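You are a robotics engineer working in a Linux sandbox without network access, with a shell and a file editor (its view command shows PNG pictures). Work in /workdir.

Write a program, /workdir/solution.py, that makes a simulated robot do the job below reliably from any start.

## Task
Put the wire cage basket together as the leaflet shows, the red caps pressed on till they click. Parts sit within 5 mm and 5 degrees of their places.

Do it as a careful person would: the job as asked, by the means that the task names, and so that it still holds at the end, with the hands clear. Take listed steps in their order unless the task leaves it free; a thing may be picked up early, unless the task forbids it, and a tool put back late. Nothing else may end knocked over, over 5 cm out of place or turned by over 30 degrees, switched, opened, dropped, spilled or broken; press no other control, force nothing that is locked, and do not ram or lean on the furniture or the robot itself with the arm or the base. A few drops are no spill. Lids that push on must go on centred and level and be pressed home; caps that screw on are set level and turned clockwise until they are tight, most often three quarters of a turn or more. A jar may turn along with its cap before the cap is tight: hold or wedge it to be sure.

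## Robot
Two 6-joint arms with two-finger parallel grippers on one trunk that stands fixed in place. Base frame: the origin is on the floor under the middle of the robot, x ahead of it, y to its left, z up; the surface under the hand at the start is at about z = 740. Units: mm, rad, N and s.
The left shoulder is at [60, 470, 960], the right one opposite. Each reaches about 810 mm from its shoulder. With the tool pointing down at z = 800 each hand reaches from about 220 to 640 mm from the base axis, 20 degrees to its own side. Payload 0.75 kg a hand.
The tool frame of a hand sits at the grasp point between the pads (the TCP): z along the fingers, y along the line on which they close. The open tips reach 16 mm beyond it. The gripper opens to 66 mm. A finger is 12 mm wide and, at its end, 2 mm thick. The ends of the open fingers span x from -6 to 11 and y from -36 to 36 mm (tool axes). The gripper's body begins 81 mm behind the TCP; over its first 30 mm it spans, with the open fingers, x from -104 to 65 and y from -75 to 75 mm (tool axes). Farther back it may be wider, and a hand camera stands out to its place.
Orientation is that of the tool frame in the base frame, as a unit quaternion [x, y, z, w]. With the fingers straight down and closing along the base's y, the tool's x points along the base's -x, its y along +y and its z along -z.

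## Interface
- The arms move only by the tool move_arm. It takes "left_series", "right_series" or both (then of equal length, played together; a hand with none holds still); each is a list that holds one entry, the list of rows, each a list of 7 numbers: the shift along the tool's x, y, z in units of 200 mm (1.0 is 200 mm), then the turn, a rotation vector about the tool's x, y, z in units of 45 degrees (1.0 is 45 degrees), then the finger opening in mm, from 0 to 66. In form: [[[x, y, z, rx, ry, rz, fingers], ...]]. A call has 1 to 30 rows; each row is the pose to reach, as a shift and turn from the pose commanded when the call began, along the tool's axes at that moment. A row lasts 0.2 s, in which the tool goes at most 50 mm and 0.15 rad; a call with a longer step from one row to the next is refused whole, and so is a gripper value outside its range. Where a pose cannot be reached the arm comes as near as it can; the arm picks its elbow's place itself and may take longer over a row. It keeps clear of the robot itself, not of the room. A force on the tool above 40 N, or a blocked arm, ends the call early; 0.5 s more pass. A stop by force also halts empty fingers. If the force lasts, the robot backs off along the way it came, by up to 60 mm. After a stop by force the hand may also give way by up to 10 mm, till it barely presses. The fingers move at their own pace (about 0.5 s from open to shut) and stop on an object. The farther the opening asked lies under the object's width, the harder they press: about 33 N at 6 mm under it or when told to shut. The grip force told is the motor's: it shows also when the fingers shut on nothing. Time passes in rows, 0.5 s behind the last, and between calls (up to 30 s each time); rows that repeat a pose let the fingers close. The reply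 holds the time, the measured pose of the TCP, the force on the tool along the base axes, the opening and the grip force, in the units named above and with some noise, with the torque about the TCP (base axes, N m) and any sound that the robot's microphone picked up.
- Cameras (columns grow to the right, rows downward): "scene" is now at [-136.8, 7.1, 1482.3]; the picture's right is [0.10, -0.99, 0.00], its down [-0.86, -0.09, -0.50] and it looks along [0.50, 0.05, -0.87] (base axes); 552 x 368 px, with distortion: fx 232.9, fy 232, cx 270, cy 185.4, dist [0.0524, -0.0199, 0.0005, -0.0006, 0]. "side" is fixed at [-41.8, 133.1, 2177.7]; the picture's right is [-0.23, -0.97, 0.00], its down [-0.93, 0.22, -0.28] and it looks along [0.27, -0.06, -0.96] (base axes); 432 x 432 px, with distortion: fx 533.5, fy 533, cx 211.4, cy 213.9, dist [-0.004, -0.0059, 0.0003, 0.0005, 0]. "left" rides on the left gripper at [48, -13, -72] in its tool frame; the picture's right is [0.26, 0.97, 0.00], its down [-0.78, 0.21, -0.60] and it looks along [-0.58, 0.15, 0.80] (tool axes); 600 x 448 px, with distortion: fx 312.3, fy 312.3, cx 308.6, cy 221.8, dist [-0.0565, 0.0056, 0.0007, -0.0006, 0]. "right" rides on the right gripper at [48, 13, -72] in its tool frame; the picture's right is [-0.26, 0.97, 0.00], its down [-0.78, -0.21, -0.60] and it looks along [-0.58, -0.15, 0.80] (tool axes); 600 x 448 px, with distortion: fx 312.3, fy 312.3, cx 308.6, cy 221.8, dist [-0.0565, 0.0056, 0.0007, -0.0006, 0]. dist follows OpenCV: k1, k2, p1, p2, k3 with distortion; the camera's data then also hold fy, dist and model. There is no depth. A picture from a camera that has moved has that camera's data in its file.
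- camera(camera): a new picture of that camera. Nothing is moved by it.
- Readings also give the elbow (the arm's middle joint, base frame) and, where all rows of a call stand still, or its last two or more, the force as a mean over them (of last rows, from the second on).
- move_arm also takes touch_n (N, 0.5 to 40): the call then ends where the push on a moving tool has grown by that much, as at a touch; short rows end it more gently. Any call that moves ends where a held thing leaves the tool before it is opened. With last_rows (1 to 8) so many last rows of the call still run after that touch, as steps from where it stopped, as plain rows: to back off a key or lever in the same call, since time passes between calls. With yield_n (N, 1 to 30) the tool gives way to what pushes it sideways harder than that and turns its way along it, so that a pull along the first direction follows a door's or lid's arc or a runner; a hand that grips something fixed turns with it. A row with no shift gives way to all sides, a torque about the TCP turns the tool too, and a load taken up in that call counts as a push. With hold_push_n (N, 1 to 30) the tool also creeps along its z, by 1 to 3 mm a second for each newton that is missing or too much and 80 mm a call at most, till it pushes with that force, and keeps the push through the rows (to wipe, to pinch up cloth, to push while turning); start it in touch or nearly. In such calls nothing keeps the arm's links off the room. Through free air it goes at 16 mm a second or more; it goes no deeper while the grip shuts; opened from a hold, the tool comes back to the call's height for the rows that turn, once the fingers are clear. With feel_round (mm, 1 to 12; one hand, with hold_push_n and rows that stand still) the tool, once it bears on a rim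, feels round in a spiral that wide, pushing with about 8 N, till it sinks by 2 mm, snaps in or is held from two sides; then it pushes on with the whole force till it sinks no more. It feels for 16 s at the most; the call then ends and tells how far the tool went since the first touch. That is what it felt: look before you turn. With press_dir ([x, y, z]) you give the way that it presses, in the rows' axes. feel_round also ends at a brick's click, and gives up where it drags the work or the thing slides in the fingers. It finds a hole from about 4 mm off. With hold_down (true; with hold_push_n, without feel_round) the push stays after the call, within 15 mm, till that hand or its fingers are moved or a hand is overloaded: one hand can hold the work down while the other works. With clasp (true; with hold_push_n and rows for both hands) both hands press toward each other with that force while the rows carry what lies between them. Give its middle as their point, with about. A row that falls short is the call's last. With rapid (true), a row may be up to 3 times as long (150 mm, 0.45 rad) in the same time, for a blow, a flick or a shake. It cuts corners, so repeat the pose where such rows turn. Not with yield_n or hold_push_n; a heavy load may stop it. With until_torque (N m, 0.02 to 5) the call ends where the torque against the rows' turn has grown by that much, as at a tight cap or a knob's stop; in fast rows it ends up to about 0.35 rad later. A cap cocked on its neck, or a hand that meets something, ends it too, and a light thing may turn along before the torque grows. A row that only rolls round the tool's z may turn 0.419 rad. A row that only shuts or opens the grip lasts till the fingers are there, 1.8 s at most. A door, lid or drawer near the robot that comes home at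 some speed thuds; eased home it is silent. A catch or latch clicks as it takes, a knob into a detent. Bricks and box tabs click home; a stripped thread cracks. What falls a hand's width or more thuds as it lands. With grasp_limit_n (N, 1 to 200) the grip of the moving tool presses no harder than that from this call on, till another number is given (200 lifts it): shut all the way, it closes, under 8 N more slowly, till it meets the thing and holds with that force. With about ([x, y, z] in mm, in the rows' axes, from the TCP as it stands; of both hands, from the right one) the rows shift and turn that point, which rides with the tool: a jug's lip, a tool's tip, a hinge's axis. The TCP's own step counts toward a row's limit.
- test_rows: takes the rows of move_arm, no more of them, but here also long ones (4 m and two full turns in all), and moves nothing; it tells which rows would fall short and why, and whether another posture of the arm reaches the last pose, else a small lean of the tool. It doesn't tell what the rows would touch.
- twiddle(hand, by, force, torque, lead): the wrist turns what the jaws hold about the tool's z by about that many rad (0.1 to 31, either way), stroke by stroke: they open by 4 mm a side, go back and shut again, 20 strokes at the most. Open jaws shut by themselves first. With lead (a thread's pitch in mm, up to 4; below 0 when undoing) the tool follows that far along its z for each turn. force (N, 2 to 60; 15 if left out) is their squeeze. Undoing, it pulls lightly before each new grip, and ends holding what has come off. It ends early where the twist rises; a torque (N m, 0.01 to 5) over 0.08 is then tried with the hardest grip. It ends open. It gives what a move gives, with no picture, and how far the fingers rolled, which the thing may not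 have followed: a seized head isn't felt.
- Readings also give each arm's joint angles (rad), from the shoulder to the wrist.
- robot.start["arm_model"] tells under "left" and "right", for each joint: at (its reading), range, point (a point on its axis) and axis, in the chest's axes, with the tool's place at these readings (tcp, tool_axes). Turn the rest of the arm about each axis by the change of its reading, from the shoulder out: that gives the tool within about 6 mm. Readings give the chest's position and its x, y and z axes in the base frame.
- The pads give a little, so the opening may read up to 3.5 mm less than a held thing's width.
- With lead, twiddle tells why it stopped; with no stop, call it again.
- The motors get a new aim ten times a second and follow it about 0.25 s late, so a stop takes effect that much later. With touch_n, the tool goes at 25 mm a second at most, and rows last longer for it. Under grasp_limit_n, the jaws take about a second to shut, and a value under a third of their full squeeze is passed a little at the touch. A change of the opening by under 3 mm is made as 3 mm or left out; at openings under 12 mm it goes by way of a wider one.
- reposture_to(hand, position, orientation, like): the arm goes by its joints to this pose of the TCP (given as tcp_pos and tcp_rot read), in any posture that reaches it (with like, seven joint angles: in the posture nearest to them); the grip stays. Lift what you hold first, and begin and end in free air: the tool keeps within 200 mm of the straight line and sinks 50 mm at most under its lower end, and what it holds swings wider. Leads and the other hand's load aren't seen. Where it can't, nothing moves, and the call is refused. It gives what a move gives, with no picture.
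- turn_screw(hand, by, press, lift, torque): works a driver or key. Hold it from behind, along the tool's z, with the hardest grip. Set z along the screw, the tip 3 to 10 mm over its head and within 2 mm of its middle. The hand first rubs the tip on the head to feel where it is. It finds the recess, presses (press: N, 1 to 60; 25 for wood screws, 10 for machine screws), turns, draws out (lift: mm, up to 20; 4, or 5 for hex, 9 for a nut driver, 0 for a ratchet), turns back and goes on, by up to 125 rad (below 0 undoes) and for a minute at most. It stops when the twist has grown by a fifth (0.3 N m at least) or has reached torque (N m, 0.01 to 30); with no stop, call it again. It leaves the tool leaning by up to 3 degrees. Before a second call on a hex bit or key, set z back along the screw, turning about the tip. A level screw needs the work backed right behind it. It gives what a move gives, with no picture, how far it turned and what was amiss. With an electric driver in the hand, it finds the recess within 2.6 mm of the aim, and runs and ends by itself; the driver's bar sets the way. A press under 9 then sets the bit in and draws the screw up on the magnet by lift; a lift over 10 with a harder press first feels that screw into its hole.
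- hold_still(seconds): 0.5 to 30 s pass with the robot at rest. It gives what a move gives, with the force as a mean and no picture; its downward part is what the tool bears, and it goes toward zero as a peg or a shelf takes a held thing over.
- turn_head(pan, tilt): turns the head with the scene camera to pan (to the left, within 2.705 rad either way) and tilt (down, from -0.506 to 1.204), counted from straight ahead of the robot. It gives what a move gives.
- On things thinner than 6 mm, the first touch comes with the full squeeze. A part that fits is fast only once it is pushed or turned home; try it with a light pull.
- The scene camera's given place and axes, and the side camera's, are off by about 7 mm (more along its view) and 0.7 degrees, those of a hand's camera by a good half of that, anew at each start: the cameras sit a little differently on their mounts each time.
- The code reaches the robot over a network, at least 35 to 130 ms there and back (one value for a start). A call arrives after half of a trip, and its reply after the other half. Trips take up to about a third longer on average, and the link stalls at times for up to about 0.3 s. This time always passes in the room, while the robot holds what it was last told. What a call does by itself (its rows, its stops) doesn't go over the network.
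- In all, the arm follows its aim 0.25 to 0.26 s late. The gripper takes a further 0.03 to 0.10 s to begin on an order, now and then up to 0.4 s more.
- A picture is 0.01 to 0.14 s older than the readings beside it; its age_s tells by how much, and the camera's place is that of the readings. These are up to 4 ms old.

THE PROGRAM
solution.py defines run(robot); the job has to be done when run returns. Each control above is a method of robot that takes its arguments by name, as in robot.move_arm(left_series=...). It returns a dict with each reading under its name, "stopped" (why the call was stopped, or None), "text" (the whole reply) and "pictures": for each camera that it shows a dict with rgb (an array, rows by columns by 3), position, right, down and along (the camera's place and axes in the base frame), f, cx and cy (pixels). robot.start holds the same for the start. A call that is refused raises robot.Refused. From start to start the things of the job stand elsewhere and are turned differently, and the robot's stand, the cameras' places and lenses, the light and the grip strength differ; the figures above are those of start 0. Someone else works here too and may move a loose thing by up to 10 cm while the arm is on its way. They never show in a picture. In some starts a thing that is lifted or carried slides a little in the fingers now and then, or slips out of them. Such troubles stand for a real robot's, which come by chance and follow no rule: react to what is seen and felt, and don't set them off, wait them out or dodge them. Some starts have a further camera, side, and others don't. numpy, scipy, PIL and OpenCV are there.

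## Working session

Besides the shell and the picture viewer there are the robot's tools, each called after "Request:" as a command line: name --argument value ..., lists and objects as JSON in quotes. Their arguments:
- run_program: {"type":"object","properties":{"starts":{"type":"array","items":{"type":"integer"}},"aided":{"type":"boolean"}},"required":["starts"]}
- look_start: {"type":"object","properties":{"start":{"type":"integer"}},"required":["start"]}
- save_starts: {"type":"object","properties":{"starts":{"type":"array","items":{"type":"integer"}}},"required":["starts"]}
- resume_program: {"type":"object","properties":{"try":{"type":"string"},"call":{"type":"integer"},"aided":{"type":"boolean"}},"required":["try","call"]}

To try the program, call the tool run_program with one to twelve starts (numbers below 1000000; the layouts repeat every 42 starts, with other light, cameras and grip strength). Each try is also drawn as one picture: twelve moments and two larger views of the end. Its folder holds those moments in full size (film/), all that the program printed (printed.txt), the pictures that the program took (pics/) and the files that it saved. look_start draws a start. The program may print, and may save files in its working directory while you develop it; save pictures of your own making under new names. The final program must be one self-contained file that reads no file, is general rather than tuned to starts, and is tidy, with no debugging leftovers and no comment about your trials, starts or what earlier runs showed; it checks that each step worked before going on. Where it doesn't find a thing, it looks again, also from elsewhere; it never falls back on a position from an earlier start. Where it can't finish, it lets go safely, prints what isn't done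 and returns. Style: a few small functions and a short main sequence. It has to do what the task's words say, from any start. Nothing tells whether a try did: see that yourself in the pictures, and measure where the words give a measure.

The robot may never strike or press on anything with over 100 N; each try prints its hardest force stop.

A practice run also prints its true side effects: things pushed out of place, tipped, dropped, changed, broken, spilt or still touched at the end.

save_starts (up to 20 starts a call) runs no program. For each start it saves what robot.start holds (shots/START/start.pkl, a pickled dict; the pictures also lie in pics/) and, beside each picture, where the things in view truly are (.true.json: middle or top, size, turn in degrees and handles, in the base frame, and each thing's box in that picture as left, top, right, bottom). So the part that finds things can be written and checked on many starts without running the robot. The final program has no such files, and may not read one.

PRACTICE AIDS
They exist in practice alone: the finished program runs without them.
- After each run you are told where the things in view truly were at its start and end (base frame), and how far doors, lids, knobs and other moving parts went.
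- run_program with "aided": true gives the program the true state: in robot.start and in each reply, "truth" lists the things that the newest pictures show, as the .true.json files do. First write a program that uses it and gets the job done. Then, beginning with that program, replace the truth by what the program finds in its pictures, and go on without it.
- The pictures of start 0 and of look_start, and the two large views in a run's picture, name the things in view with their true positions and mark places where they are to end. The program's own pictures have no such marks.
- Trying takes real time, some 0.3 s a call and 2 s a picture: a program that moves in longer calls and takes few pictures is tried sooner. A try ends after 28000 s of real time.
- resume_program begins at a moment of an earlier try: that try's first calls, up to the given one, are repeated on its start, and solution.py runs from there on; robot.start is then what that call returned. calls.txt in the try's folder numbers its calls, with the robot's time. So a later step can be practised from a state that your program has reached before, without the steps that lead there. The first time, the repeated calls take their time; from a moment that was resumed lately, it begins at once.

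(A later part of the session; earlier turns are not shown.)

```bash
cd /workdir/dev; cat src/00* src/10* src/20* src/25* src/30*
```

```text
"""Puts the wire cage basket together: posts, divider, short panels, long panels, caps."""
import collections
import functools
import itertools

import cv2
import numpy as np
from scipy.ndimage import maximum_filter, maximum_filter1d
from scipy.sparse.csgraph import dijkstra
from scipy.spatial import ConvexHull
from scipy.spatial.transform import Rotation

TABLE = 740.0
DEG = np.pi / 180


# ---------------------------------------------------------------- poses (4 x 4 matrices, mm and rad)

def shift(x=0.0, y=0.0, z=0.0):
    pose = np.eye(4)
    pose[:3, 3] = x, y, z
    return pose


def turn(axis, angle):
    i, j = {'x': (1, 2), 'y': (2, 0), 'z': (0, 1)}[axis]
    pose = np.eye(4) + np.zeros(np.shape(angle) + (1, 1))
    pose[..., i, i] = pose[..., j, j] = np.cos(angle)
    pose[..., j, i], pose[..., i, j] = np.sin(angle), -np.sin(angle)
    return pose


def make_pose(axes, place):
    pose = shift(*place)
    pose[:3, :3] = axes
    return pose


def inverse(pose):
    return make_pose(pose[:3, :3].T, -pose[:3, 3] @ pose[:3, :3])


def from_step(step):
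    return make_pose(cv2.Rodrigues(np.array(step[3:], float))[0], step[:3])


def to_step(pose):
    return np.r_[pose[:3, 3], Rotation.from_matrix(pose[:3, :3]).as_rotvec()]


def apply(pose, points):
    return np.asarray(points) @ pose[:3, :3].T + pose[:3, 3]


def unit(vectors):
    return vectors / (np.linalg.norm(vectors, axis=-1, keepdims=True) + 1e-12)


def twists(pose):
    """The base-frame motions (v, w) that go with shifts along and turns about a pose's own axes."""
    axes = pose[:3, :3]
    return np.block([[axes, np.cross(pose[:3, 3], axes.T).T], [np.zeros((3, 3)), axes]])


# ---------------------------------------------------------------- arm kinematics

UPPER_ARM, FOREARM, HAND = np.hypot(300, 60), 300.0, 199.8
CRANK = np.arctan2(60, 300)
JOINT_AXES = 'zyyzyz'


def joint_frames(shoulder, q):
    """The frames of the six joints, and last the tool's."""
    frames, pose = [], shift(*shoulder)
    for axis, angle, length in zip(JOINT_AXES, q + [0, CRANK, -CRANK, 0, 0, 0], (0, UPPER_ARM, FOREARM, 0, 0, HAND)):
        frames.append(pose @ turn(axis, angle))
        pose = frames[-1] @ shift(z=length)
    return frames + [pose]


def joints_for(tools):
    """The joint angles that reach tool poses from the shoulder, elbow up; out of reach, those of the stretched arm."""
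    x, y, z = np.moveaxis(tools[..., :3, 3] - HAND * tools[..., :3, 2], -1, 0)
    bend = np.arccos(np.clip((x * x + y * y + z * z - UPPER_ARM ** 2 - FOREARM ** 2) / (2 * UPPER_ARM * FOREARM), -1, 1))
    heading = np.arctan2(y, x)
    lean = np.arctan2(np.hypot(x, y), z) - np.arctan2(FOREARM * np.sin(bend), UPPER_ARM + FOREARM * np.cos(bend))
    rest = np.moveaxis(turn('y', -lean - bend) @ turn('z', -heading) @ tools, (-2, -1), (0, 1))
    return np.stack([heading, lean - CRANK, bend + CRANK, np.arctan2(rest[1, 2], rest[0, 2]),
                     np.arccos(np.clip(rest[2, 2], -1, 1)), np.arctan2(rest[2, 1], -rest[2, 0])], -1)


def joint_twists(frames, point):
    """How a point that rides with the tool shifts, and how the tool turns, per radian of each joint."""
    axes = np.array([frame[:3, 'xyz'.index(axis)] for frame, axis in zip(frames, JOINT_AXES)])
    return np.c_[np.cross(axes, point - np.array(frames)[:6, :3, 3]), axes].T


def miss(pose, goal, point):
    """The shift of a point that rides with a pose, and the turn, that bring the pose to a goal."""
    motion = goal @ inverse(pose)
    return np.r_[apply(motion, point) - point, to_step(motion)[3:]]


# ---------------------------------------------------------------- shapes

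ANY, BLACK, DARKER, LIGHTER, RED, WIRE = range(6)   # how the inside of an outline differs from its background


def rectangle(x0, x1, y0, y1, z):
    return np.array([[x0, y0, z], [x1, y0, z], [x1, y1, z], [x0, y1, z]], float)


def circle(radius, z, corners=24):
    angles = np.arange(corners) * 2 * np.pi / corners
    return np.c_[radius * np.cos(angles), radius * np.sin(angles), np.full(corners, z)]


class Shape:
    """Edges to look for and convex solids that hide what lies behind them, in a thing's own frame.

    An edge is a row: its two ends, a vector across each face that meets there, its tone and its radius.
    """

    def __init__(self):
        self.edges, self.solids = np.zeros((0, 14)), []

    def _add(self, a, b, across, other_across, tone, radius=0.0):
        self.edges = np.r_[self.edges, np.c_[a, b, across, other_across, np.tile([tone, radius], (len(a), 1))]]

    def solid(self, *rings, tone=ANY):
        corners = np.concatenate(rings)
        middle = corners.mean(0)
        planes = np.unique(ConvexHull(corners).equations.round(5), axis=0)
        self.solids.append((planes, middle, np.linalg.norm(corners - middle, axis=1).max()))
        if tone is None:
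            return self
        mids = [(ring + np.roll(ring, -1, 0)) / 2 for ring in rings]
        mids = [2 * mids[0].mean(0) - mids[0], *mids, 2 * mids[-1].mean(0) - mids[-1]]
        for k, ring in enumerate(rings):
            self._add(ring, np.roll(ring, -1, 0), mids[k] - mids[k + 1], mids[k + 2] - mids[k + 1], tone)
        for low, high in zip(rings, rings[1:]):
            mid = (low + high) / 2
            self._add(low, high, np.roll(mid, 1, 0) - mid, np.roll(mid, -1, 0) - mid, tone)
        return self

    def box(self, x0, x1, y0, y1, z0, z1, tone=ANY):
        return self.solid(rectangle(x0, x1, y0, y1, z0), rectangle(x0, x1, y0, y1, z1), tone=tone)

    def patch(self, ring, tone):
        across = 2 * ring.mean(0) - ring - np.roll(ring, -1, 0)
        self._add(ring, np.roll(ring, -1, 0), across, across, tone)

    @property
    def sharp(self):
        return np.sum(unit(self.edges[:, 6:9]) * unit(self.edges[:, 9:12]), axis=1) > -0.9

    def marks(self, spacing=28):
        """Points along the sharp edges, and the edges' directions there, as columns of four numbers."""
        pairs = [(np.r_[point, 1], np.r_[unit(b - a), 0]) for a, b in self.edges[self.sharp, :6].reshape(-1, 2, 3)
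                 for point in np.linspace(a, b, 2 * int(np.ceil(np.linalg.norm(b - a) / spacing)) + 1)[1::2]]
        return np.float32(pairs).transpose(1, 2, 0)

    def wire(self, a, b, radius, to_next):
        self._add([a], [b], [to_next], [to_next], WIRE, radius)


def box_points(box, spacing):
    """Points all over the surface of a box (x0, x1, y0, y1, z0, z1)."""
    box = np.reshape(box, (3, 2))
    grid = np.array(list(itertools.product(*(np.linspace(a, b, int((b - a) / spacing) + 2) for a, b in box))))
    return grid[np.any(grid[:, :, None] == box, axis=(1, 2))]


class Boxes:
    """Boxes to keep clear of, given as pairs of a pose and the boxes in its frame."""

    def __init__(self, placed):
        pairs = [(inverse(pose), box) for pose, boxes in placed for box in np.reshape(boxes, (-1, 3, 2))]
        self.axes = np.float32([pose[:3, :3] for pose, box in pairs])
        self.middle = np.float32([box.mean(1) - pose[:3, 3] for pose, box in pairs])[..., None]
        self.half = np.float32([np.diff(box) / 2 for pose, box in pairs])

    def gaps(self, points):
        """How far some points stay clear of each box."""
        return (abs(self.axes @ np.float32(points).T - self.middle) - self.half).max(1).min(1)

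    def clearance(self, points):
        return self.gaps(points).min()


# ---------------------------------------------------------------- the hand

PAD = shift(2.5, 0, 7)   # the middle of the pads in the tool frame
HAND_BULK = [(-26, 20, -77, 77, -104, -79), (-114, 22, -25, 25, -142, -94), (20, 68, -24, 24, -100, -76),
             (-38, 38, -38, 38, -230, -140)]
HAND_POINTS = np.concatenate([box_points(box, 24) for box in HAND_BULK])
FINGER_RINGS = [rectangle(-3, 8, 0, 2, 16.5), rectangle(-17, 19, 1.5, 17, -20), rectangle(-31, 28, 4, 28, -50),
                rectangle(-27, 25, 4, 28, -80)]
FINGER_POINTS = np.concatenate([np.linspace(a, b, 4) for a, b in zip(FINGER_RINGS, FINGER_RINGS[1:])]).reshape(-1, 3)


def on_fingers(points, width):
    return [(np.array(points) + [0, width / 2, 0]) * [1, side, 1] for side in (-1, 1)]


@functools.lru_cache(32)
def hand_points(width):
    return np.concatenate([HAND_POINTS, *on_fingers(FINGER_POINTS, width)])


@functools.lru_cache(32)
def hand_bulk(width):
    slices = [finger[k:k + 8] for finger in on_fingers(FINGER_POINTS, width) for k in (0, 4, 8, 16, 20)]
    slices += on_fingers(FINGER_POINTS[24:], width)
    return HAND_BULK + [np.c_[piece.min(0), piece.max(0)].ravel() for piece in slices]


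@functools.cache
def finger_shape(width, outline=False):
    """The fingers at an opening: with the edges that the hand's camera sees, or as a screen only."""
    shape, tip = Shape(), [[-2.5, 0, 16.5], [7.55, 0, 16.55], [7.55, 1.55, 16.55], [-2.5, 1.55, 16.5]]
    root = ([[-26.1, 6.55, -49.5], [18.6, 1.55, -19.5], [14.55, 17.85, -19.5], [-20.2, 19.95, -49.5]] if outline
            else [[-31, 6.5, -62], [19, 1.5, -20], [21, 32, -50], [-31, 30, -62]])
    knuckle = [[(x, y, z) for x, z in ((11, -31), (22, -36), (26, -43), (28, -52), (25, -80), (11, -80))] for y in (4, 29)]
    for rings in on_fingers([tip, root], width):
        shape.solid(*rings, tone=BLACK if outline else None)
        shape.edges = np.r_[shape.edges[:-8], shape.edges[-4:]]
    for rings in on_fingers(knuckle, width):
        shape.solid(*rings, tone=None)
    return shape


def grasp_at(point, yaw, tilt, roll=0):
    """The tool's pose with the pads at a point: pointing down, but for a tilt about the line on which they close
    and a roll of that line."""
    return shift(*point) @ turn('z', yaw * DEG) @ turn('x', roll * DEG) @ turn('y', np.pi - tilt * DEG) @ inverse(PAD)


# ---------------------------------------------------------------- the things

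DECK_TOP, CLIP_TOP, TENON, POST_TOP, STUD_TOP, CAP_TOP = 32.0, 68.0, 22.0, 147.0, 155.0, 18.0
SOCKET_X, SOCKET_Y, PLATE = 128.0, 88.0, 31.0
CORNERS = list(itertools.product((-1, 1), repeat=2))


class Kind:
    """A sort of thing: its shapes from near and far, its bulk as boxes, and its grasps, each with a cost.

    Its twins are the turns that leave it the same.
    """

    def __init__(self, name, near, bulk, far=None, width=0, twins=2, grasps=()):
        self.name, self.near, self.far, self.width = name, near, far or near, width
        self.bulk = np.reshape(bulk, (-1, 3, 2)).astype(float)
        self.middle = self.bulk[0].mean(1)
        self.twins = [turn('z', 2 * np.pi * k / twins) for k in range(twins)]
        self.points = box_points(self.bulk[0], 16)
        own = Boxes([(np.eye(4), bulk)])
        self.grasps = [(grasp, cost) for grasp, cost in grasps if own.clearance(apply(grasp, HAND_POINTS)) > 5]

    def width_at(self, grasp):
        """How wide it is between the pads: a panel's plate can also be taken from edge to edge."""
        by_edges = self in PANELS and abs(grasp[2, 1]) > 0.9 and abs(self.bulk[0, 2, 1] - PLATE / 2 - grasp[2, 3]) < 7
        return PLATE if by_edges else self.width

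    def up_at(self, grasp):
        """Which of its axes should point up in a grasp: a panel should hang from the edge that is held."""
        out = ((grasp @ PAD)[:3, 3] - self.middle) / np.ptp(self.bulk[0], axis=1) * [1, 0, 1]
        return np.sign(out) * (abs(out) == abs(out).max()) if self in PANELS else np.eye(3)[2]

    def shape_from(self, mm_per_pixel):
        return self.near if mm_per_pixel < 1.7 else self.far


def deck_kind():
    shape = Shape().box(-150, 150, -110, 110, 0, DECK_TOP, BLACK)
    for sx, sy in CORNERS:
        shape.patch(rectangle(-8.2, 8.2, -8.2, 8.2, DECK_TOP) + [sx * SOCKET_X, sy * SOCKET_Y, 0], DARKER)
        cheek = ((3.5, DECK_TOP), (3.5, 59), (7.3, CLIP_TOP))
        shape.solid(*(rectangle(x, 8.3, 59, 81, z) * [sx, sy, 1] for x, z in cheek), tone=DARKER)
    for x in (-95, -70, -45, 45, 70, 95):
        shape.patch(rectangle(x - 5.7, x + 5.7, -59.9, 59.9, DECK_TOP + 0.8), LIGHTER)
    bulk = [(-150, 150, -110, 110, 0, DECK_TOP), (-9, 9, 59, 81, 0, CLIP_TOP), (-9, 9, -81, -59, 0, CLIP_TOP)]
    grasps = [(grasp_at((0, y, 52), 90, tilt), (tilt / 40) ** 2) for y in (-70, 70) for tilt in range(-50, 51, 10)]
    return Kind('deck', shape, bulk, None, 17, 2, grasps)


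def post_kind():
    near = Shape().box(-6, 6, -6, 6, TENON, POST_TOP).box(-6.5, 6.5, -6.5, 6.5, 0, TENON + 1)
    near.solid(circle(3.8, POST_TOP, 8), circle(3.8, STUD_TOP, 8), tone=None)
    for sx, sy in CORNERS:
        near.solid(*(rectangle(w, 14, w, 14, z) * [sx, sy, 1] for w, z in ((3.65, TENON), (3.65, 140), (6.1, POST_TOP))))
    far = Shape().box(-14, 14, -14, 14, TENON, POST_TOP).box(-6.5, 6.5, -6.5, 6.5, 0, TENON + 1)
    grasps = [(grasp_at((0, 0, z), 0, tilt), ((tilt - 20) / 50) ** 2 + ((z - 80) / 32) ** 2)
              for z in (125, 100, 75, 50) for tilt in range(-130, 131, 10)]
    return Kind('post', near, (-14, 14, -14, 14, 0, STUD_TOP), far, 28, 4, grasps)


def panel_grasps(length, height, cell_middles):
    """By the plate's faces; by the top wire; and, for a fallen panel, by the plate's edges or the other outer wires."""
    end, top, centre = length / 2 - 2.5, height - 2.5, min(cell_middles, key=abs)
    grasps = [(grasp_at((0, 0, height - 14), 0, tilt), (tilt / 45) ** 2) for tilt in range(-64, 65, 8)]
    grasps += [(grasp_at((18 * side, 0, height - 12), 0, -side * tilt), 0.5 + (tilt / 45) ** 2)
               for side in (-1, 1) for tilt in range(-24, 81, 8)]
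    for x, roll in itertools.product(cell_middles, range(-72, 73, 12)):
        lever = abs(x) * np.cos(roll * DEG) * length * height / 30000   # how hard its weight twists it between the pads
        price = 2 + (lever / 27) ** 4 + (roll / 50) ** 2
        grasps += [(grasp_at((x - 8 * np.sin(tilt * DEG), 0, top), 0, tilt, roll), price + (tilt / 40) ** 2)
                   for tilt in range(-36, 37, 12) if 40 < abs(x) < 70 and lever < 41]
    grasps += [(grasp_at((centre, 0, height - PLATE / 2), 0, tilt, roll) @ shift(z=-11 - abs(tilt) / 10), 22 + abs(tilt) / 5)
               for roll in (-90, 90) for tilt in range(-30, 31, 15)]
    grasps += [(shift(x, 0, z) @ turn('y', angle * DEG) @ grasp_at((0, 0, 0), 0, tilt, roll), 20 + np.hypot(tilt, roll) / 30)
               for angle, x, z in ((90, end, height / 2), (180, centre, 2.5), (270, -end, height / 2))
               for roll in range(-75, 76, 25) for tilt in (-20, 0, 20)]
    return grasps


def panel_kind(name, length, height, cells):
    shape, end = Shape().box(-26, 26, -3, 3, height - PLATE, height), length / 2 - 2.5
    for k, x in enumerate(np.linspace(-end, end, cells + 1)):
        shape.wire((x, 0, 9), (x, 0, height - 9), 1.5 if k % cells else 2.5, (30, 0, 0))
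    for k, z in enumerate(np.linspace(2.5, height - 2.5, 4)):
        shape.wire((6 - end, 0, z), (end - 6, 0, z), 1.5 if k % 3 else 2.5, (0, 0, 40 if k < 3 else 200))
    grasps = panel_grasps(length, height, np.linspace(-end, end, 2 * cells + 1)[1::2])
    return Kind(name, shape, (-length / 2, length / 2, -3, 3, 0, height), None, 6, 2, grasps)


def cap_kind():
    shape = Shape().solid(circle(17.4, 0), circle(17.4, 16.3), tone=RED)
    grasps = [(grasp_at((0, 0, 13), 0, tilt), (tilt / 50) ** 2) for tilt in range(-175, 181, 5)]
    return Kind('cap', shape, (-17, 17, -17, 17, 0, CAP_TOP), None, 35, 24, grasps)


def leaflet_kind():
    shape, sheet = Shape(), shift(0, 0, 5.5) @ turn('x', 60 * DEG)
    shape.patch(apply(sheet, rectangle(-210, 210, 0, 300, 0)), ANY)
    shape.solid(*(apply(sheet, rectangle(-210, 210, 0, 300, z)) for z in (-3, -1)), tone=None)
    shape.patch(apply(sheet, rectangle(106, 197, 31, 97, 0)), BLACK)
    shape.patch(apply(sheet, [(-197, 187, 0), (-166, 215, 0), (-105, 191, 0), (-138, 164, 0)]), BLACK)
    return Kind('leaflet', shape, [(-215, 215, z * 0.57 - 5, 195, 0, z + 55) for z in range(0, 260, 54)], twins=1)


DECK, POST, CAP, LEAFLET = deck_kind(), post_kind(), cap_kind(), leaflet_kind()
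DIVIDER = panel_kind('divider', 156, 96, 5)
SHORT, LONG = panel_kind('short panel', 162, 123, 5), panel_kind('long panel', 242, 123, 8)
PANELS = DIVIDER, SHORT, LONG
STAND = Kind('post stand', Shape().box(-62, 62, -66, 66, 0, 30, DARKER), (-62, 62, -66, 66, 0, 30))
RACK_SLOTS = list(zip((DIVIDER, SHORT, SHORT, LONG, LONG), range(-130, 131, 65)))
RACK_CLIPS = [(x - 12, x + 12, y - 9, y + 9, 0, 50) for kind, y in RACK_SLOTS for x in kind.bulk[0, 0] * 0.94]
RACK = Kind('panel rack', Shape().box(-127, 127, -145, 145, 0, 12, DARKER), [(-127, 127, -145, 145, 0, 12)] + RACK_CLIPS, twins=1)
for clip in RACK_CLIPS:
    RACK.near.box(*clip, tone=None)


# ---------------------------------------------------------------- pictures

class View:
    """One picture with its lens."""

    def __init__(self, picture):
        self.image = cv2.GaussianBlur(picture['rgb'].astype(np.float32), (0, 0), 0.7)
        self.size = np.array(self.image.shape[1::-1])
        self.focal = np.array([picture['f'], picture.get('fy', picture['f'])])
        self.centre = np.array([picture['cx'], picture['cy']])
        self.dist = picture.get('dist', np.zeros(5))
        axes = np.array([picture['right'], picture['down'], picture['along']]).T
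        self.told = make_pose(Rotation.from_matrix(axes).as_matrix(), picture['position'])
        self.dark = 0.38 * np.percentile(self.image[::4, ::4], 85)
        self.grain = max(0.4, np.median(np.abs(np.diff(self.image.mean(2), axis=1))))

    def project(self, points):
        """Pixels of points given in the camera's frame."""
        x, y = np.moveaxis(points[..., :2] / np.maximum(points[..., 2:], 1), -1, 0)
        k1, k2, p1, p2, k3 = self.dist
        r2 = np.minimum(x * x + y * y, 3)
        scale = 1 + r2 * (k1 + r2 * (k2 + r2 * k3)) + 2 * p1 * y + 2 * p2 * x
        return np.stack([x * scale + p2 * r2, y * scale + p1 * r2], -1) * self.focal + self.centre

    def shows(self, pixels, margin=4):
        return np.all((pixels > margin) & (pixels < self.size - 1 - margin), axis=-1)

    def colours(self, pixels):
        return cv2.remap(self.image, pixels.astype(np.float32), None, cv2.INTER_LINEAR, borderMode=cv2.BORDER_REPLICATE)


def edge_samples(view, shape, pose):
    """Points along the edges that a shape may show, given its pose in the camera's frame."""
    a, b = apply(pose, shape.edges[:, :3]), apply(pose, shape.edges[:, 3:6])
    for near, far in ((a, b), (b, a)):
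        cut = (near[:, 2] < 15) & (far[:, 2] > 15)
        near[cut] += (far - near)[cut] * (15 - near[cut, 2:]) / (far - near)[cut, 2:]
    length = np.linalg.norm(view.project(a) - view.project(b), axis=1) * (a[:, 2] > 14)
    count = np.ceil(np.minimum(length, 2000) / 7).astype(int)
    edge = np.repeat(np.arange(len(a)), count)
    share = (np.arange(len(edge)) - np.repeat(np.cumsum(count) - count, count) + 0.5) / count[edge]
    share = share * a[edge, 2] / (share * a[edge, 2] + (1 - share) * b[edge, 2])
    point = a[edge] + share[:, None] * (b - a)[edge]
    pixel = view.project(point)
    normal = unit(view.project(point + 0.1 * unit(b - a)[edge]) - pixel)[:, ::-1] * [-1, 1]
    first, second = (np.sum((view.project(point + shape.edges[edge, k:k + 3] @ pose[:3, :3].T / 100) - pixel)
                            * normal, axis=1) * 100 for k in (6, 9))
    normal *= np.where(first + second > 0, -1, 1)[:, None]
    tone, radius = shape.edges[edge, 12:].T
    outline = (first * second >= 0) | (np.minimum(abs(first), abs(second)) < 0.3)
    sharp, half_width = shape.sharp[edge], radius * view.focal[0] / point[:, 2]
    clear = np.where(outline, np.maximum(abs(first), abs(second)) > 2.5 * sharp,
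                     sharp & (np.minimum(abs(first), abs(second)) > 3))
    keep = np.where(tone == WIRE, (half_width > 0.6) & (abs(first) > 2 * half_width + 5), clear) & view.shows(pixel)
    return select(dict(edge=edge, share=share, point=point, pixel=pixel, normal=normal, half_width=half_width,
                       tone=np.where(outline, tone, ANY), weight=np.minimum(1, length[edge] / 7)), keep)


def contrast_due(view, samples):
    """Which samples should show: wires and dark things get lost against a dark background."""
    sides = samples['pixel'][:, None] + (samples['half_width'][:, None, None] + 3) * samples['normal'][:, None] * [[-1], [1]]
    light = np.sum(view.colours(sides).mean(2) > view.dark, axis=1)
    return np.isin(samples['tone'], (ANY, RED)) | (light > (samples['tone'] == WIRE))


def select(samples, keep):
    return {key: values[keep] for key, values in samples.items()}


def free_share(points, shape, pose, grow):
    """The share of the way from the camera to each point (camera frame) that is free of a shape's solids."""
    result = np.ones(len(points))
    eye, rays = inverse(pose)[:3, 3], points @ pose[:3, :3]
    directions = unit(rays)
    for planes, middle, radius in shape.solids:
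        offset = middle - eye
        near = np.flatnonzero(offset @ offset - np.maximum(directions @ offset, 0) ** 2 < (radius + 2 * abs(grow)) ** 2)
        if len(near):
            rate = rays[near] @ planes[:, :3].T + 1e-9
            meet = -(planes[:, :3] @ eye + planes[:, 3] - grow) / rate
            enter, leave = np.where(rate < 0, meet, 0).max(1), np.where(rate > 0, meet, 1).min(1)
            result[near] = np.minimum(result[near], np.where(enter < leave, enter, 1))
    return result


def hidden(points, shape, pose, grow=-0.15):
    return free_share(points, shape, pose, grow) < 1


def edge_response(view, samples, reach):
    """How much the picture looks like each sample's edge, pixel by pixel along the sample's normal."""
    half = np.clip(samples['half_width'], 1.2, 14)
    pad = int(half.max()) + 2
    steps = np.arange(-reach - pad, reach + pad + 1)
    line = samples['pixel'][:, None] + steps[:, None] * samples['normal'][:, None]
    along = samples['normal'][:, None, ::-1] * [-1, 1]
    slope = np.gradient(sum(view.colours(line + k * along) for k in (-2.4, -0.8, 0.8, 2.4)) / 4, axis=1)
    grey, tone = slope.mean(2), samples['tone'][:, None]
    columns = np.arange(len(steps), dtype=np.float32)
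    rows = np.repeat(np.arange(len(grey), dtype=np.float32)[:, None], len(steps), 1)
    rise, fall = (cv2.remap(np.maximum(side * grey, 0), (columns + side * half[:, None]).astype(np.float32), rows,
                            cv2.INTER_CUBIC).clip(0) for side in (1, -1))
    response = np.select([tone == BLACK, tone == DARKER, tone == LIGHTER, tone == RED, tone == WIRE],
                         [grey / 2, grey * 1.5, -grey * 1.5, slope @ np.float32([-0.6, 0.3, 0.3]), np.sqrt(rise * fall) / 1.5],
                         np.hypot(grey, 0.3 * (slope[..., 0] - slope[..., 2])))
    return response[:, pad:-pad] / view.grain


def nearest_edges(response):
    """For each pixel along each normal: the offset of the nearest clear edge, and how sure that edge is."""
    left, right = np.roll(response, 1, 1), np.roll(response, -1, 1)
    peak = (response > left) & (response >= right) & (response > np.maximum(2, 0.35 * maximum_filter1d(response, 9)))
    peak[:, [0, -1]] = False
    columns, last = np.arange(response.shape[1]), response.shape[1] - 1
    before = np.maximum.accumulate(np.where(peak, columns, -999), axis=1)
    after = np.minimum.accumulate(np.where(peak, columns, 999)[:, ::-1], axis=1)[:, ::-1]
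    nearest = np.where(columns - before <= after - columns, before, after).clip(0, last)
    offset = columns - last / 2 + 0.5 * (right - left) / np.where(peak, 2 * response - left - right, 1e9)
    sure = peak * response ** 2 / (response ** 2 + 12)
    return np.take_along_axis(offset, nearest, 1), np.take_along_axis(sure, nearest, 1)
```

```bash
cd /workdir/dev; cat src/40* src/50* src/60* src/65*
```

```text
# ---------------------------------------------------------------- what is known, and how well

class Belief:
    """A Kalman filter over small corrections to every pose in the room, the arms' and cameras' included."""

    def __init__(self):
        self.mean, self.cov, self.surprise = np.zeros(0), np.zeros((0, 0)), 0.0
        self.random = np.random.default_rng(0)

    def add(self, spread):
        slots = np.arange(len(spread)) + len(self.mean)
        self.mean, self.cov = np.pad(self.mean, (0, len(spread))), np.pad(self.cov, (0, len(spread)))
        self.fade(slots, 0, spread)
        return slots

    def fade(self, slots, keep, spread):
        """Keeps only a share of what is known about some corrections, and adds new doubt."""
        self.mean[slots] *= keep
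        self.cov[:, slots] *= keep
        self.cov[slots] *= np.reshape(keep, (-1, 1))
        self.cov[slots, slots] += np.square(spread)

    def tie(self, slots, rate):
        """Starts some corrections anew from nought, as following the others at a rate."""
        self.mean[slots] = 0
        self.cov[slots] = rate @ self.cov
        self.cov[:, slots] = self.cov @ rate.T

    def root(self):
        values, vectors = np.linalg.eigh(self.cov)
        return vectors * np.sqrt(values.clip(0))

    def visible(self, view, camera, things, screens):
        """The edge samples that a camera should see, with the pixels that each moves per unit of each correction."""
        eye, eye_motion = camera.locate()
        batches, placed = [], []
        for number, thing in enumerate(things):
            pose, motion = thing.locate()
            pose = inverse(eye) @ pose
            shape = thing.kind.shape_from(np.linalg.norm(pose[:3, 3]) / view.focal[0])
            batch = edge_samples(view, shape, pose)
            point, normal = batch['point'], batch['normal']
            pull = np.c_[normal, -np.sum(normal * point[:, :2], 1) / point[:, 2]] * view.focal[0] / point[:, 2:]
            batch['rate'] = np.c_[pull, np.cross(point, pull)] @ (twists(inverse(eye)) @ (motion - eye_motion))
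            batch['thing'] = np.full(len(point), number)
            batches.append(batch)
            placed.append((shape, pose, -0.15))
        samples = {key: np.concatenate([batch[key] for batch in batches]) for key in batches[0]}
        placed += [(shape, inverse(eye) @ pose, grow) for shape, pose, grow in screens]
        samples = select(samples, ~np.any([hidden(samples['point'], *entry) for entry in placed], axis=0))
        group = samples['thing'] * 1000 + samples['edge']
        crowd, noise2 = np.bincount(group)[group], 0.4 ** 2 + (70 / samples['point'][:, 2]) ** 2
        return dict(samples, noise2=noise2, trust=samples['weight'] / noise2 / (1 + crowd / 3),
                    vote=samples['weight'] / np.sqrt(1 + crowd / 8))

    def observe(self, view, camera, things, screens):
        """Fits the things' edges to a picture. Gives, for each thing, its samples in view and the share that fit."""
        root, prior = self.root(), self.mean.copy()
        place = np.zeros(len(prior))
        for scatter in (1.3, 0.25, 0):
            samples = self.visible(view, camera, things, screens)
            if len(samples['edge']) < 8:
                self.mean = prior
                return {thing: (0, 0.0) for thing in things}
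            rate = samples['rate'] @ root
            doubt = np.linalg.norm(rate, axis=1).max() * scatter
            edges = nearest_edges(edge_response(view, samples, int(min(5 + 2.5 * doubt, 90))))
            place, fit = self._match(samples, rate, edges, place, scatter, int(np.clip(50 * (doubt - 1), 1, 1500)))
            self.mean = prior + root @ place
        self.cov, self.surprise = narrowed(root, rate, fit * samples['trust']), place @ place
        self.last = samples, edges, fit, place @ place  # DEV
        seen = np.bincount(samples['thing'], samples['weight'] * np.maximum(fit, contrast_due(view, samples)), len(things))
        found = np.bincount(samples['thing'], samples['weight'] * fit, len(things))
        return {thing: (seen[k], found[k] / max(seen[k], 1)) for k, thing in enumerate(things)}

    def _match(self, samples, rate, edges, start, scatter, count):
        """Draws many guesses to the picture's nearest edges and keeps the one that fits best."""
        values, basis = np.linalg.eigh(rate.T @ (rate * samples['trust'][:, None]))
        basis = basis[:, values >= min(0.02, values[-1])][:, -20 * (count > 1):]
        gain, origin, size = rate @ basis, start @ basis, basis.shape[1]
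        products = (gain[:, None] * gain[:, :, None]).reshape(len(gain), -1)
        guesses = origin + scatter * self.random.normal(size=(count, size))
        guesses[0] = origin
        offset, sure = edges
        reach = offset.shape[1] // 2
        for width in (6, 5, 4, 3, 2, 1.5, 1, 0.8, 0.8)[0 if count > 1 else 5:]:
            moved = (guesses - origin) @ gain.T
            at = np.arange(len(gain)), np.rint(moved + reach).astype(int).clip(0, 2 * reach)
            fit = sure[at] * np.exp(-0.5 * (offset[at] - moved) ** 2 / (width ** 2 + samples['noise2']))
            best = np.argsort(0.5 * np.sum(guesses ** 2, 1) - fit @ samples['vote'])[:count if width > 4 else len(fit) // 3 + 2]
            fit, aims, weight = fit[best], offset[at][best] + gain @ origin, fit[best] * samples['trust']
            guesses = np.linalg.solve(np.eye(size) + (weight @ products).reshape(-1, size, size),
                                      (weight * aims @ gain)[..., None])[..., 0]
        return start + basis @ (guesses[0] - origin), fit[0]


def narrowed(root, rate, weight):
    """The covariance that is left after some measurements."""
    return root @ np.linalg.solve(np.eye(len(root)) + rate.T @ (rate * weight[:, None]), root.T)


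def doubt_of(mm, degrees):
    return np.r_[np.broadcast_to(mm, 3), np.broadcast_to(degrees, 3) * DEG]


class Frame:
    """A pose on a parent frame (or in the room), with a correction that the belief keeps."""

    def __init__(self, belief, parent, local, doubt, kind=None):
        self.belief, self.parent, self.local, self.kind = belief, parent, local, kind
        self.slots = belief.add(doubt)

    @property
    def pose(self):
        return (self.parent.pose if self.parent else np.eye(4)) @ self.on_parent

    @property
    def on_parent(self):
        return self.local @ from_step(self.belief.mean[self.slots])

    def locate(self):
        """The pose, and its motion per unit of each of the belief's corrections."""
        pose, motion = self.parent.locate() if self.parent else (np.eye(4), np.zeros((6, len(self.belief.mean))))
        pose = pose @ self.on_parent
        motion[:, self.slots] += twists(pose)
        return pose, motion

    def put(self, parent, local, doubt, motion=None):
        """Sets the pose anew. Besides its own doubt it may have that of a motion."""
        self.parent, self.local = parent, local
        self.belief.mean[self.slots] = 0
        self.belief.tie(self.slots, twists(inverse(self.pose)) @ (0 * self.belief.cov[:6] if motion is None else motion))
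        self.loosen(doubt)

    def move(self, motion, doubt):
        """Moves on from the present pose, which stays as doubtful as it was."""
        own = self.locate()[1] - (self.parent.locate()[1] if self.parent else 0)
        self.put(self.parent, self.on_parent @ motion, doubt, own)

    def rides_on(self, frame):
        return self is frame or isinstance(self.parent, Frame) and self.parent.rides_on(frame)

    def loosen(self, doubt):
        self.belief.fade(self.slots, 1, doubt)



# ---------------------------------------------------------------- the arms

OPEN = 66.0
PLAY = 0.08 * DEG
PARKED = np.array([0, -0.4, 1.6, 0, 0.5, 0])
JOINT_LIMITS = np.array([(-1.7, 1.7), (-1.2, 1.21), (0.3, 2.85), (-2.8, 2.8), (0.2, 2.15), (-3.0, 3.0)]).T
SAG = np.array([0, 0.019, 0.005, 0, 0.004, 0])                      # a joint rests so far beyond its command
FRICTION = np.array([0.0015, 0.011, 0.008, 0.002, 0.003, 0.002])    # and so far short of it in the way it last went
STIFFNESS = np.array([190, 255, 190, 64, 51, 13]) * 1e3             # N mm a radian
LINK_BULK = [(1, (-85, 35, -45, 45, 0, UPPER_ARM + 25)), (2, (-28, 28, -40, 40, -20, FOREARM))]
LINK_POINTS = [(link, box_points(box, 45)) for link, box in LINK_BULK]
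ARM_SCREENS = [(link, Shape().box(*box, tone=None)) for link, box in LINK_BULK + [(6, box) for box in HAND_BULK]]


class Trouble(Exception):
    """A step did not go as planned."""


class Arm:
    """One arm: where it truly is, given its readings, and how to bring it somewhere."""

    def __init__(self, room, side):
        start = room.robot.start
        self.room, self.side, self.belief = room, side, room.belief
        self.shoulder = np.add(start['arm_model'][side]['point'][1], np.round(start['chest position']))
        self.base = Frame(self.belief, None, shift(*self.shoulder), doubt_of(4, 0.22))
        self.offsets = self.belief.add(np.array([0.7, 0.7, 0.7, 1.6, 1.6, 3]) * DEG)
        self.play = self.belief.add(np.full(6, PLAY))
        self.q, self.sag, self.opening, self.span, self.load = PARKED, SAG, OPEN, 0.0, None
        self.take(start)
        self.aim, self.in_step = self.q - SAG, False
        self.lens = View(start['pictures'][side])
        self.camera = Frame(self.belief, self, inverse(self.told(self.q)) @ self.lens.told, doubt_of((3.5, 3.5, 6), 0.4))
        self.pads = Frame(self.belief, self, PAD, doubt_of(0, 0))

    def told(self, q):
        return joint_frames(self.shoulder, q)[-1]

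    def take(self, reply):
        mirror = np.array([-1, 1, 1, -1, 1, -1]) if self.side == 'left' else 1
        q = (np.delete(reply[self.side + '_joint angles'], 2) + 0.0008) * mirror
        self.read(q, make_pose(Rotation.from_quat(reply[self.side + '_tcp_rot']).as_matrix(), reply[self.side + '_tcp_pos']))
        self.width = reply[self.side + '_grip_width']

    def read(self, q, tool, spread=0.0006):
        """Refines coarse joint angles by the reading of the tool's pose."""
        frames, scale = joint_frames(self.shoulder, q), spread / doubt_of(0.15, 0.05)
        rate = joint_twists(frames, tool[:3, 3]) * scale[:, None]
        q = q + np.linalg.solve(np.eye(6) + rate.T @ rate, rate.T @ (miss(frames[-1], tool, tool[:3, 3]) * scale))
        keep = np.exp(-abs(q - self.q) / 0.15)
        self.belief.fade(self.play, keep, PLAY * np.sqrt(1 - keep ** 2))
        self.q = q

    @property
    def errors(self):
        return self.belief.mean[self.offsets] + self.belief.mean[self.play]

    def frames(self, q):
        """The true frames of the joints and the tool at given readings."""
        return self.base.pose @ np.array(joint_frames((0, 0, 0), q + self.errors))

    def joints_to(self, pose):
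        """The readings at which the tool truly has a pose."""
        return joints_for(inverse(self.base.pose) @ pose) - self.errors

    @property
    def pose(self):
        return self.frames(self.q)[-1]

    @property
    def grasp(self):
        """The tool's pose in the frame of its load."""
        return inverse(self.load.pose) @ self.pose

    @property
    def lean(self):
        """By how many degrees the tool may lean from where it should be."""
        return 2.5 if self.load and self.load.kind is CAP else 0.7

    @property
    def holds(self):
        """Whether the fingers are as far apart as the thing that they last closed on is wide."""
        return max(self.span - 5, 1) < self.width < self.span + 3

    def locate(self):
        frames, motion = self.frames(self.q), self.base.locate()[1]
        motion[:, self.offsets] = motion[:, self.play] = joint_twists(frames, 0)
        return frames[-1], motion

    def points(self, q, riding):
        """Points on the arm's links, and some that ride with the tool, at given readings."""
        frames = self.frames(q)
        return np.concatenate([apply(frames[link], points) for link, points in LINK_POINTS + [(6, riding)]])

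    def bulk(self, q=None):
        frames = self.frames(self.q if q is None else q)
        return [(frames[link], boxes) for link, boxes in LINK_BULK + [(6, hand_bulk(self.width))]]

    def screens(self, own_camera):
        frames = self.frames(self.q)
        body = [] if own_camera else [(shape, frames[link], 3) for link, shape in ARM_SCREENS]
        return body + [(finger_shape(round(self.width)), frames[6], 1 if own_camera else 2.5)]

    def reposture(self, q):
        """Goes to joint angles outright; after that the commanded pose, which rows count from, is known."""
        tool = self.told(q)
        self.room.take(self.room.robot.reposture_to(
            hand=self.side, position=tool[:3, 3].tolist(), like=np.insert(q, 2, 0).tolist(),
            orientation=Rotation.from_matrix(tool[:3, :3]).as_quat().tolist()))
        self.aim, self.in_step = q, True

    def send(self, aims, opening=None):
        """Commands a series of joint angles, one a row."""
        self.opening = float(self.opening if opening is None else opening)
        for first in range(0, len(aims), 30):
            start, chunk = inverse(self.told(self.aim)), aims[first:first + 30]
            rows = [(to_step(start @ self.told(q)) / doubt_of(200, 45)).tolist() + [self.opening] for q in chunk]
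            reply = self.room.take(self.room.robot.move_arm(**{self.side + '_series': [rows]}))
            self.aim = chunk[-1]
            if reply['stopped'] or 'out of reach' in reply['text']:
                self.aim, self.in_step = self.q - SAG, False
                raise Trouble(f"the {self.side} arm was stopped: {reply['stopped'] or 'out of reach'}")
        return reply

    def rows_along(self, corners, pace):
        """Joint angles, row by row, from the present command through some corners; slow at both ends."""
        if np.any(corners < JOINT_LIMITS[0] - 0.05) or np.any(corners > JOINT_LIMITS[1] + 0.02):
            raise Trouble(f'out of the {self.side} arm\'s reach')
        fine = np.concatenate([np.linspace(a, b, 12) for a, b in zip([self.aim, *corners], corners)])
        tools = [self.told(q) for q in fine]
        steps = [np.linalg.norm(to_step(inverse(a) @ b).reshape(2, 3), axis=1) / (42, 0.125) for a, b in zip(tools, tools[1:])]
        time = np.r_[0, np.cumsum(np.maximum(np.max(steps, axis=1), abs(np.diff(fine, axis=0)).max(1) / 0.25))] / pace
        speed = np.r_[0.5, np.ones(max(0, int(np.ceil(time[-1] - 1.4)))), 0.6, 0.3] if time[-1] > 0.5 else np.ones(1)
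        return list(np.array([np.interp(np.cumsum(speed) / speed.sum() * time[-1], time, angle) for angle in fine.T]).T)

    def follow(self, corners, opening=None, pace=1.0, rest=1):
        """Goes through some joint angles, allowing for sag and friction."""
        self.sag = SAG
        rows = self.rows_along(corners + FRICTION * np.tanh(np.diff([self.q, *corners], axis=0) / 0.008) - SAG, pace)
        return self.send(rows + rows[-1:] * rest, opening)

    def glide(self, pose, opening=None, pace=0.4):
        """Goes straight to a true pose."""
        here = self.pose
        step = to_step(inverse(here) @ pose)
        shares = np.linspace(0, 1, int(np.linalg.norm(step[:3]) / 20) + 2)[1:]
        return self.follow([self.joints_to(here @ from_step(share * step)) for share in shares], opening, pace)

    def nudge(self, pose, point):
        """One short step to a true pose, most exact at a point. The stickiest joints stay still where they can."""
        frames, slack = self.frames(self.q), doubt_of((0.2, 0.2, 1.2), (self.lean, self.lean, 0.2))
        rate, wanted = joint_twists(frames, point) / slack[:, None], miss(frames[-1], pose, point) / slack
        step = self.joints_to(pose) - self.q
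        for moving in ([1, 1, 0, 1, 1, 1], [1, 0, 0, 1, 1, 1]):
            fewer = np.linalg.lstsq(rate * moving, wanted, rcond=1e-4)[0] * moving
            if np.linalg.norm(rate @ fewer - wanted) < 1:
                step = fewer
        goal = self.q + step
        rows = self.rows_along([goal - self.sag + FRICTION * np.tanh(step / 0.001)], 0.3)
        self.send(rows + rows[-1:])
        self.sag = np.clip(self.sag + 0.5 * (self.q - goal) * (step != 0), SAG - 0.02, SAG + 0.02)

    def press(self, q, force, point, sway=0.0):
        """Bears down at a point, from given joint angles; with sway, the point is led round a spiral that wide."""
        rate = joint_twists(self.frames(q), point)
        give = -rate[2] * force / STIFFNESS
        aim = q - self.sag + give + FRICTION * np.tanh(give / 0.002)
        rows = self.rows_along([aim], 0.2)
        if sway:
            angles = np.linspace(0, 6 * np.pi, 22)[1:]
            spiral = sway * np.sqrt(angles / angles[-1]) * [np.cos(angles), np.sin(angles)]
            rows += list(aim + (np.linalg.pinv(rate[:2] * [1, 0, 0, 1, 1, 0]) @ spiral).T)
        return self.send(rows + [aim] * 2)

    def grip(self, opening):
        return self.send([self.aim] * 2, opening)


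# ---------------------------------------------------------------- the room

def is_misfit(seen, share):
    return seen * (0.35 - share) > 5


class Room:
    """The robot, the things, and the belief that ties them together."""

    def __init__(self, robot):
        self.robot, self.belief, self.troubles = robot, Belief(), (Trouble, robot.Refused)
        self.arms = [Arm(self, 'left'), Arm(self, 'right')]
        self.head = Frame(self.belief, None, np.eye(4), doubt_of((8, 8, 12), 0.9))
        self.things, self.front, self.wall = [], 300.0, 760.0
        self.seated, self.snaps, self.lost = {}, 0, None

    def take(self, reply):
        for arm in self.arms:
            arm.take(reply)
        self.snaps += 'snap' in reply['text'] or 'click' in reply['text']
        return reply

    def add(self, kind, parent, local, doubt):
        self.things.append(Frame(self.belief, parent, local, doubt, kind))
        return self.things[-1]

    def all(self, kind):
        return [thing for thing in self.things if thing.kind is kind]

    def other(self, arm):
        return self.arms[arm is self.arms[0]]

    def screens(self, viewer, things=(), grow=0):
        """What may block a camera's view: the arms, and some things."""
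        arms = [screen for arm in self.arms for screen in arm.screens(arm is viewer)]
        return arms + [(thing.kind.far, thing.pose, grow) for thing in things]

    def picture(self, arm=None):
        """A picture from an arm's camera, or else from the head's."""
        name = arm.side if arm else 'scene'
        view = View(self.robot.camera(camera=name)['pictures'][name])
        if arm:
            arm.read(arm.q, view.told @ inverse(arm.camera.local), 0.002)
        else:
            self.head.local = view.told
        return view, arm.camera if arm else self.head

    def look(self, arm=None, but=()):
        return self.study(*self.picture(arm), but)

    def study(self, view, camera, but=()):
        """Learns from the things that fit a picture. Gives each thing's samples in view and the share that fit."""
        def observe(left_out):
            things = [thing for thing in self.things if thing not in left_out]
            return belief.observe(view, camera, things, self.screens(camera.parent, left_out))

        belief = self.belief
        before = belief.mean.copy(), belief.cov
        fits = observe(but)
        misfits = [thing for thing in fits if is_misfit(*fits[thing])]
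        if len(misfits) == len(fits):
            belief.mean, belief.cov = before
        elif misfits or belief.surprise > 35:
            belief.mean, belief.cov = before
            self.relax(6 * (belief.surprise > 35))
            fits |= observe([*but, *misfits])
        self.relax(1)
        return fits

    def choose(self, picture, frame, guesses, favour=1):
        """Moves a frame by the one of some guesses (a motion and its doubt) that fits a picture best; the first is favoured."""
        belief, riders = self.belief, [thing for thing in self.things if thing.rides_on(frame)]
        before, best = (belief.mean, belief.cov, frame.local), (-np.inf, None)
        for number, (motion, doubt) in enumerate(guesses):
            belief.mean, belief.cov, frame.local = map(np.copy, before)
            frame.move(motion, doubt)
            state = belief.mean.copy(), belief.cov, frame.local
            fits = belief.observe(*picture, self.things, self.screens(picture[1].parent))
            score = sum(seen * (share - 0.25) for seen, share in map(fits.get, riders)) - belief.surprise / 10
            score += (number == 0) * favour * (2 + 0.15 * abs(score))
            best = max(best, (score, state, number), key=lambda entry: entry[0])
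        belief.mean, belief.cov, frame.local = best[1]
        if best[2]: note('chose', best[2], 'for', riders[0].kind.name)  # DEV

    def relax(self, scale):
        """Lets a little doubt creep back in, so that no false match is believed for good."""
        for arm in self.arms:
            self.belief.fade(arm.offsets, 1, scale * 0.015 * DEG)
            arm.camera.loosen(scale * doubt_of(0.02, 0.005))
        for thing in self.things:
            thing.loosen(scale * (doubt_of(0.03, 0.03) if thing.parent else doubt_of((0.1, 0.1, 0), (0, 0, 0.06))))

    def obstacles(self, but=(), more=()):
        """The table, the wall, the robot's stand and the things."""
        fixed = [(0, 2000, -2000, 2000, 0, TABLE), (self.wall, 2000, -2000, 2000, 0, 2000), (-900, 185, -900, 900, 0, 835)]
        things = [(thing.pose, thing.kind.bulk) for thing in self.things if thing not in but]
        return Boxes([(np.eye(4), fixed), *things, *more])


def gauge_camera(room, arm):
    """Learns where a hand's camera sits from the outlines of its fingers."""
    for opening in (24, OPEN):
        arm.grip(opening)
        arm.pads.put(arm, np.eye(4), doubt_of(0.15, 0.05))
        arm.pads.kind = Kind('fingers', finger_shape(arm.width, True), HAND_BULK)
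        room.belief.observe(*room.picture(arm), [arm.pads], [])


# ---------------------------------------------------------------- finding things by their colours

CELL = 5.0
FLOOR_PLAN = np.stack(np.meshgrid(np.arange(160, 1000, CELL), np.arange(-700, 700, CELL), [TABLE]), -1)[:, :, 0]
# For each kind, patches that stand out from what is round them: colour, middle, length, width and rim.
PATCHES = {DECK: [('black', (0, 0, 22), 300, 225, 24)],
           STAND: [('wood', (0, 0, 14), 130, 130, 20)],
           RACK: [('wood', (0, 0, 10), 254, 290, 20), ('yellow', (0, -130, 93), 52, 22, 16)],
           LEAFLET: [('black', (151, 32, 61), 88, 90, 16), ('black', (-151, 95, 169), 66, 56, 20)],
           CAP: [('red', (0, 0, 11), 33, 33, 12)]}


def colour_maps(view, eye):
    """For each colour, how much each pixel has it. The table counts as white."""
    pixels = view.project(apply(inverse(eye), FLOOR_PLAN[70:-70, 44:108]))
    table = view.colours(pixels)[view.shows(pixels)]
    bright = table[np.argsort(table.sum(1))[len(table) // 2:]]
    red, green, blue = np.moveaxis(view.image / np.median(bright, axis=0) + 0.02, -1, 0)
    warm, reddish = np.log(green / blue), np.log(red / green)
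    maps = dict(black=(0.5 - red) / 0.12, wood=np.minimum(warm - 0.1, reddish - 0.08) / 0.1,
                yellow=np.minimum(warm - 0.6, green - 0.4) / 0.15, red=(reddish - 1.5 * warm.clip(0) - 0.25) / 0.2)
    return {name: np.float32(values.clip(0, 1)) for name, values in maps.items()}


def front_edge(view, eye):
    """How far ahead the table begins."""
    strip = FLOOR_PLAN[70:-70, :62]
    grey = view.colours(view.project(apply(inverse(eye), strip))).mean(2)
    return strip[0, np.median(np.gradient(grey, axis=1), axis=0).argmax(), 0]


def search(view, eye, kind, screens=()):
    """The pose on the table at which a picture looks most like a kind of thing, and how much, up to 1."""
    maps, layers = colour_maps(view, eye), []
    for colour, middle, *_ in PATCHES[kind]:
        points = apply(inverse(eye), FLOOR_PLAN + [0, 0, middle[2]])
        layer = cv2.remap(maps[colour], np.float32(view.project(points)), None, cv2.INTER_LINEAR)
        for shape, pose, grow in screens:
            layer[layer > 0] *= ~hidden(points[layer > 0], shape, inverse(eye) @ pose, grow)
        layers.append(layer)
    reach = int(max(np.hypot(*np.abs(middle[:2]) + np.array(size) / 2 + rim) for _, middle, *size, rim in PATCHES[kind]) / CELL)
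    around = np.moveaxis(np.mgrid[-reach:reach + 1, -reach:reach + 1][::-1], 0, -1) * CELL
    best = 0, None
    for yaw in np.arange(0, 360 / len(kind.twins), 3) * DEG:
        score = 1
        for layer, (_, middle, *size, rim) in zip(layers, PATCHES[kind]):
            outside = np.max(abs(around @ turn('z', yaw)[:2, :2] - middle[:2]) - np.array(size) / 2, axis=-1)
            core, whole = (np.clip((edge - outside) / CELL + 0.5, 0, 1) for edge in (0, rim))
            kernel = core / core.sum() - 2 * (whole - core) / np.sum(whole - core)
            score *= cv2.filter2D(layer, -1, kernel, borderType=cv2.BORDER_REPLICATE).clip(0) ** (1 / len(layers))
        if score.max() > best[0]:
            best = score.max(), shift(*FLOOR_PLAN.reshape(-1, 3)[score.argmax()]) @ turn('z', yaw)
    return best
```

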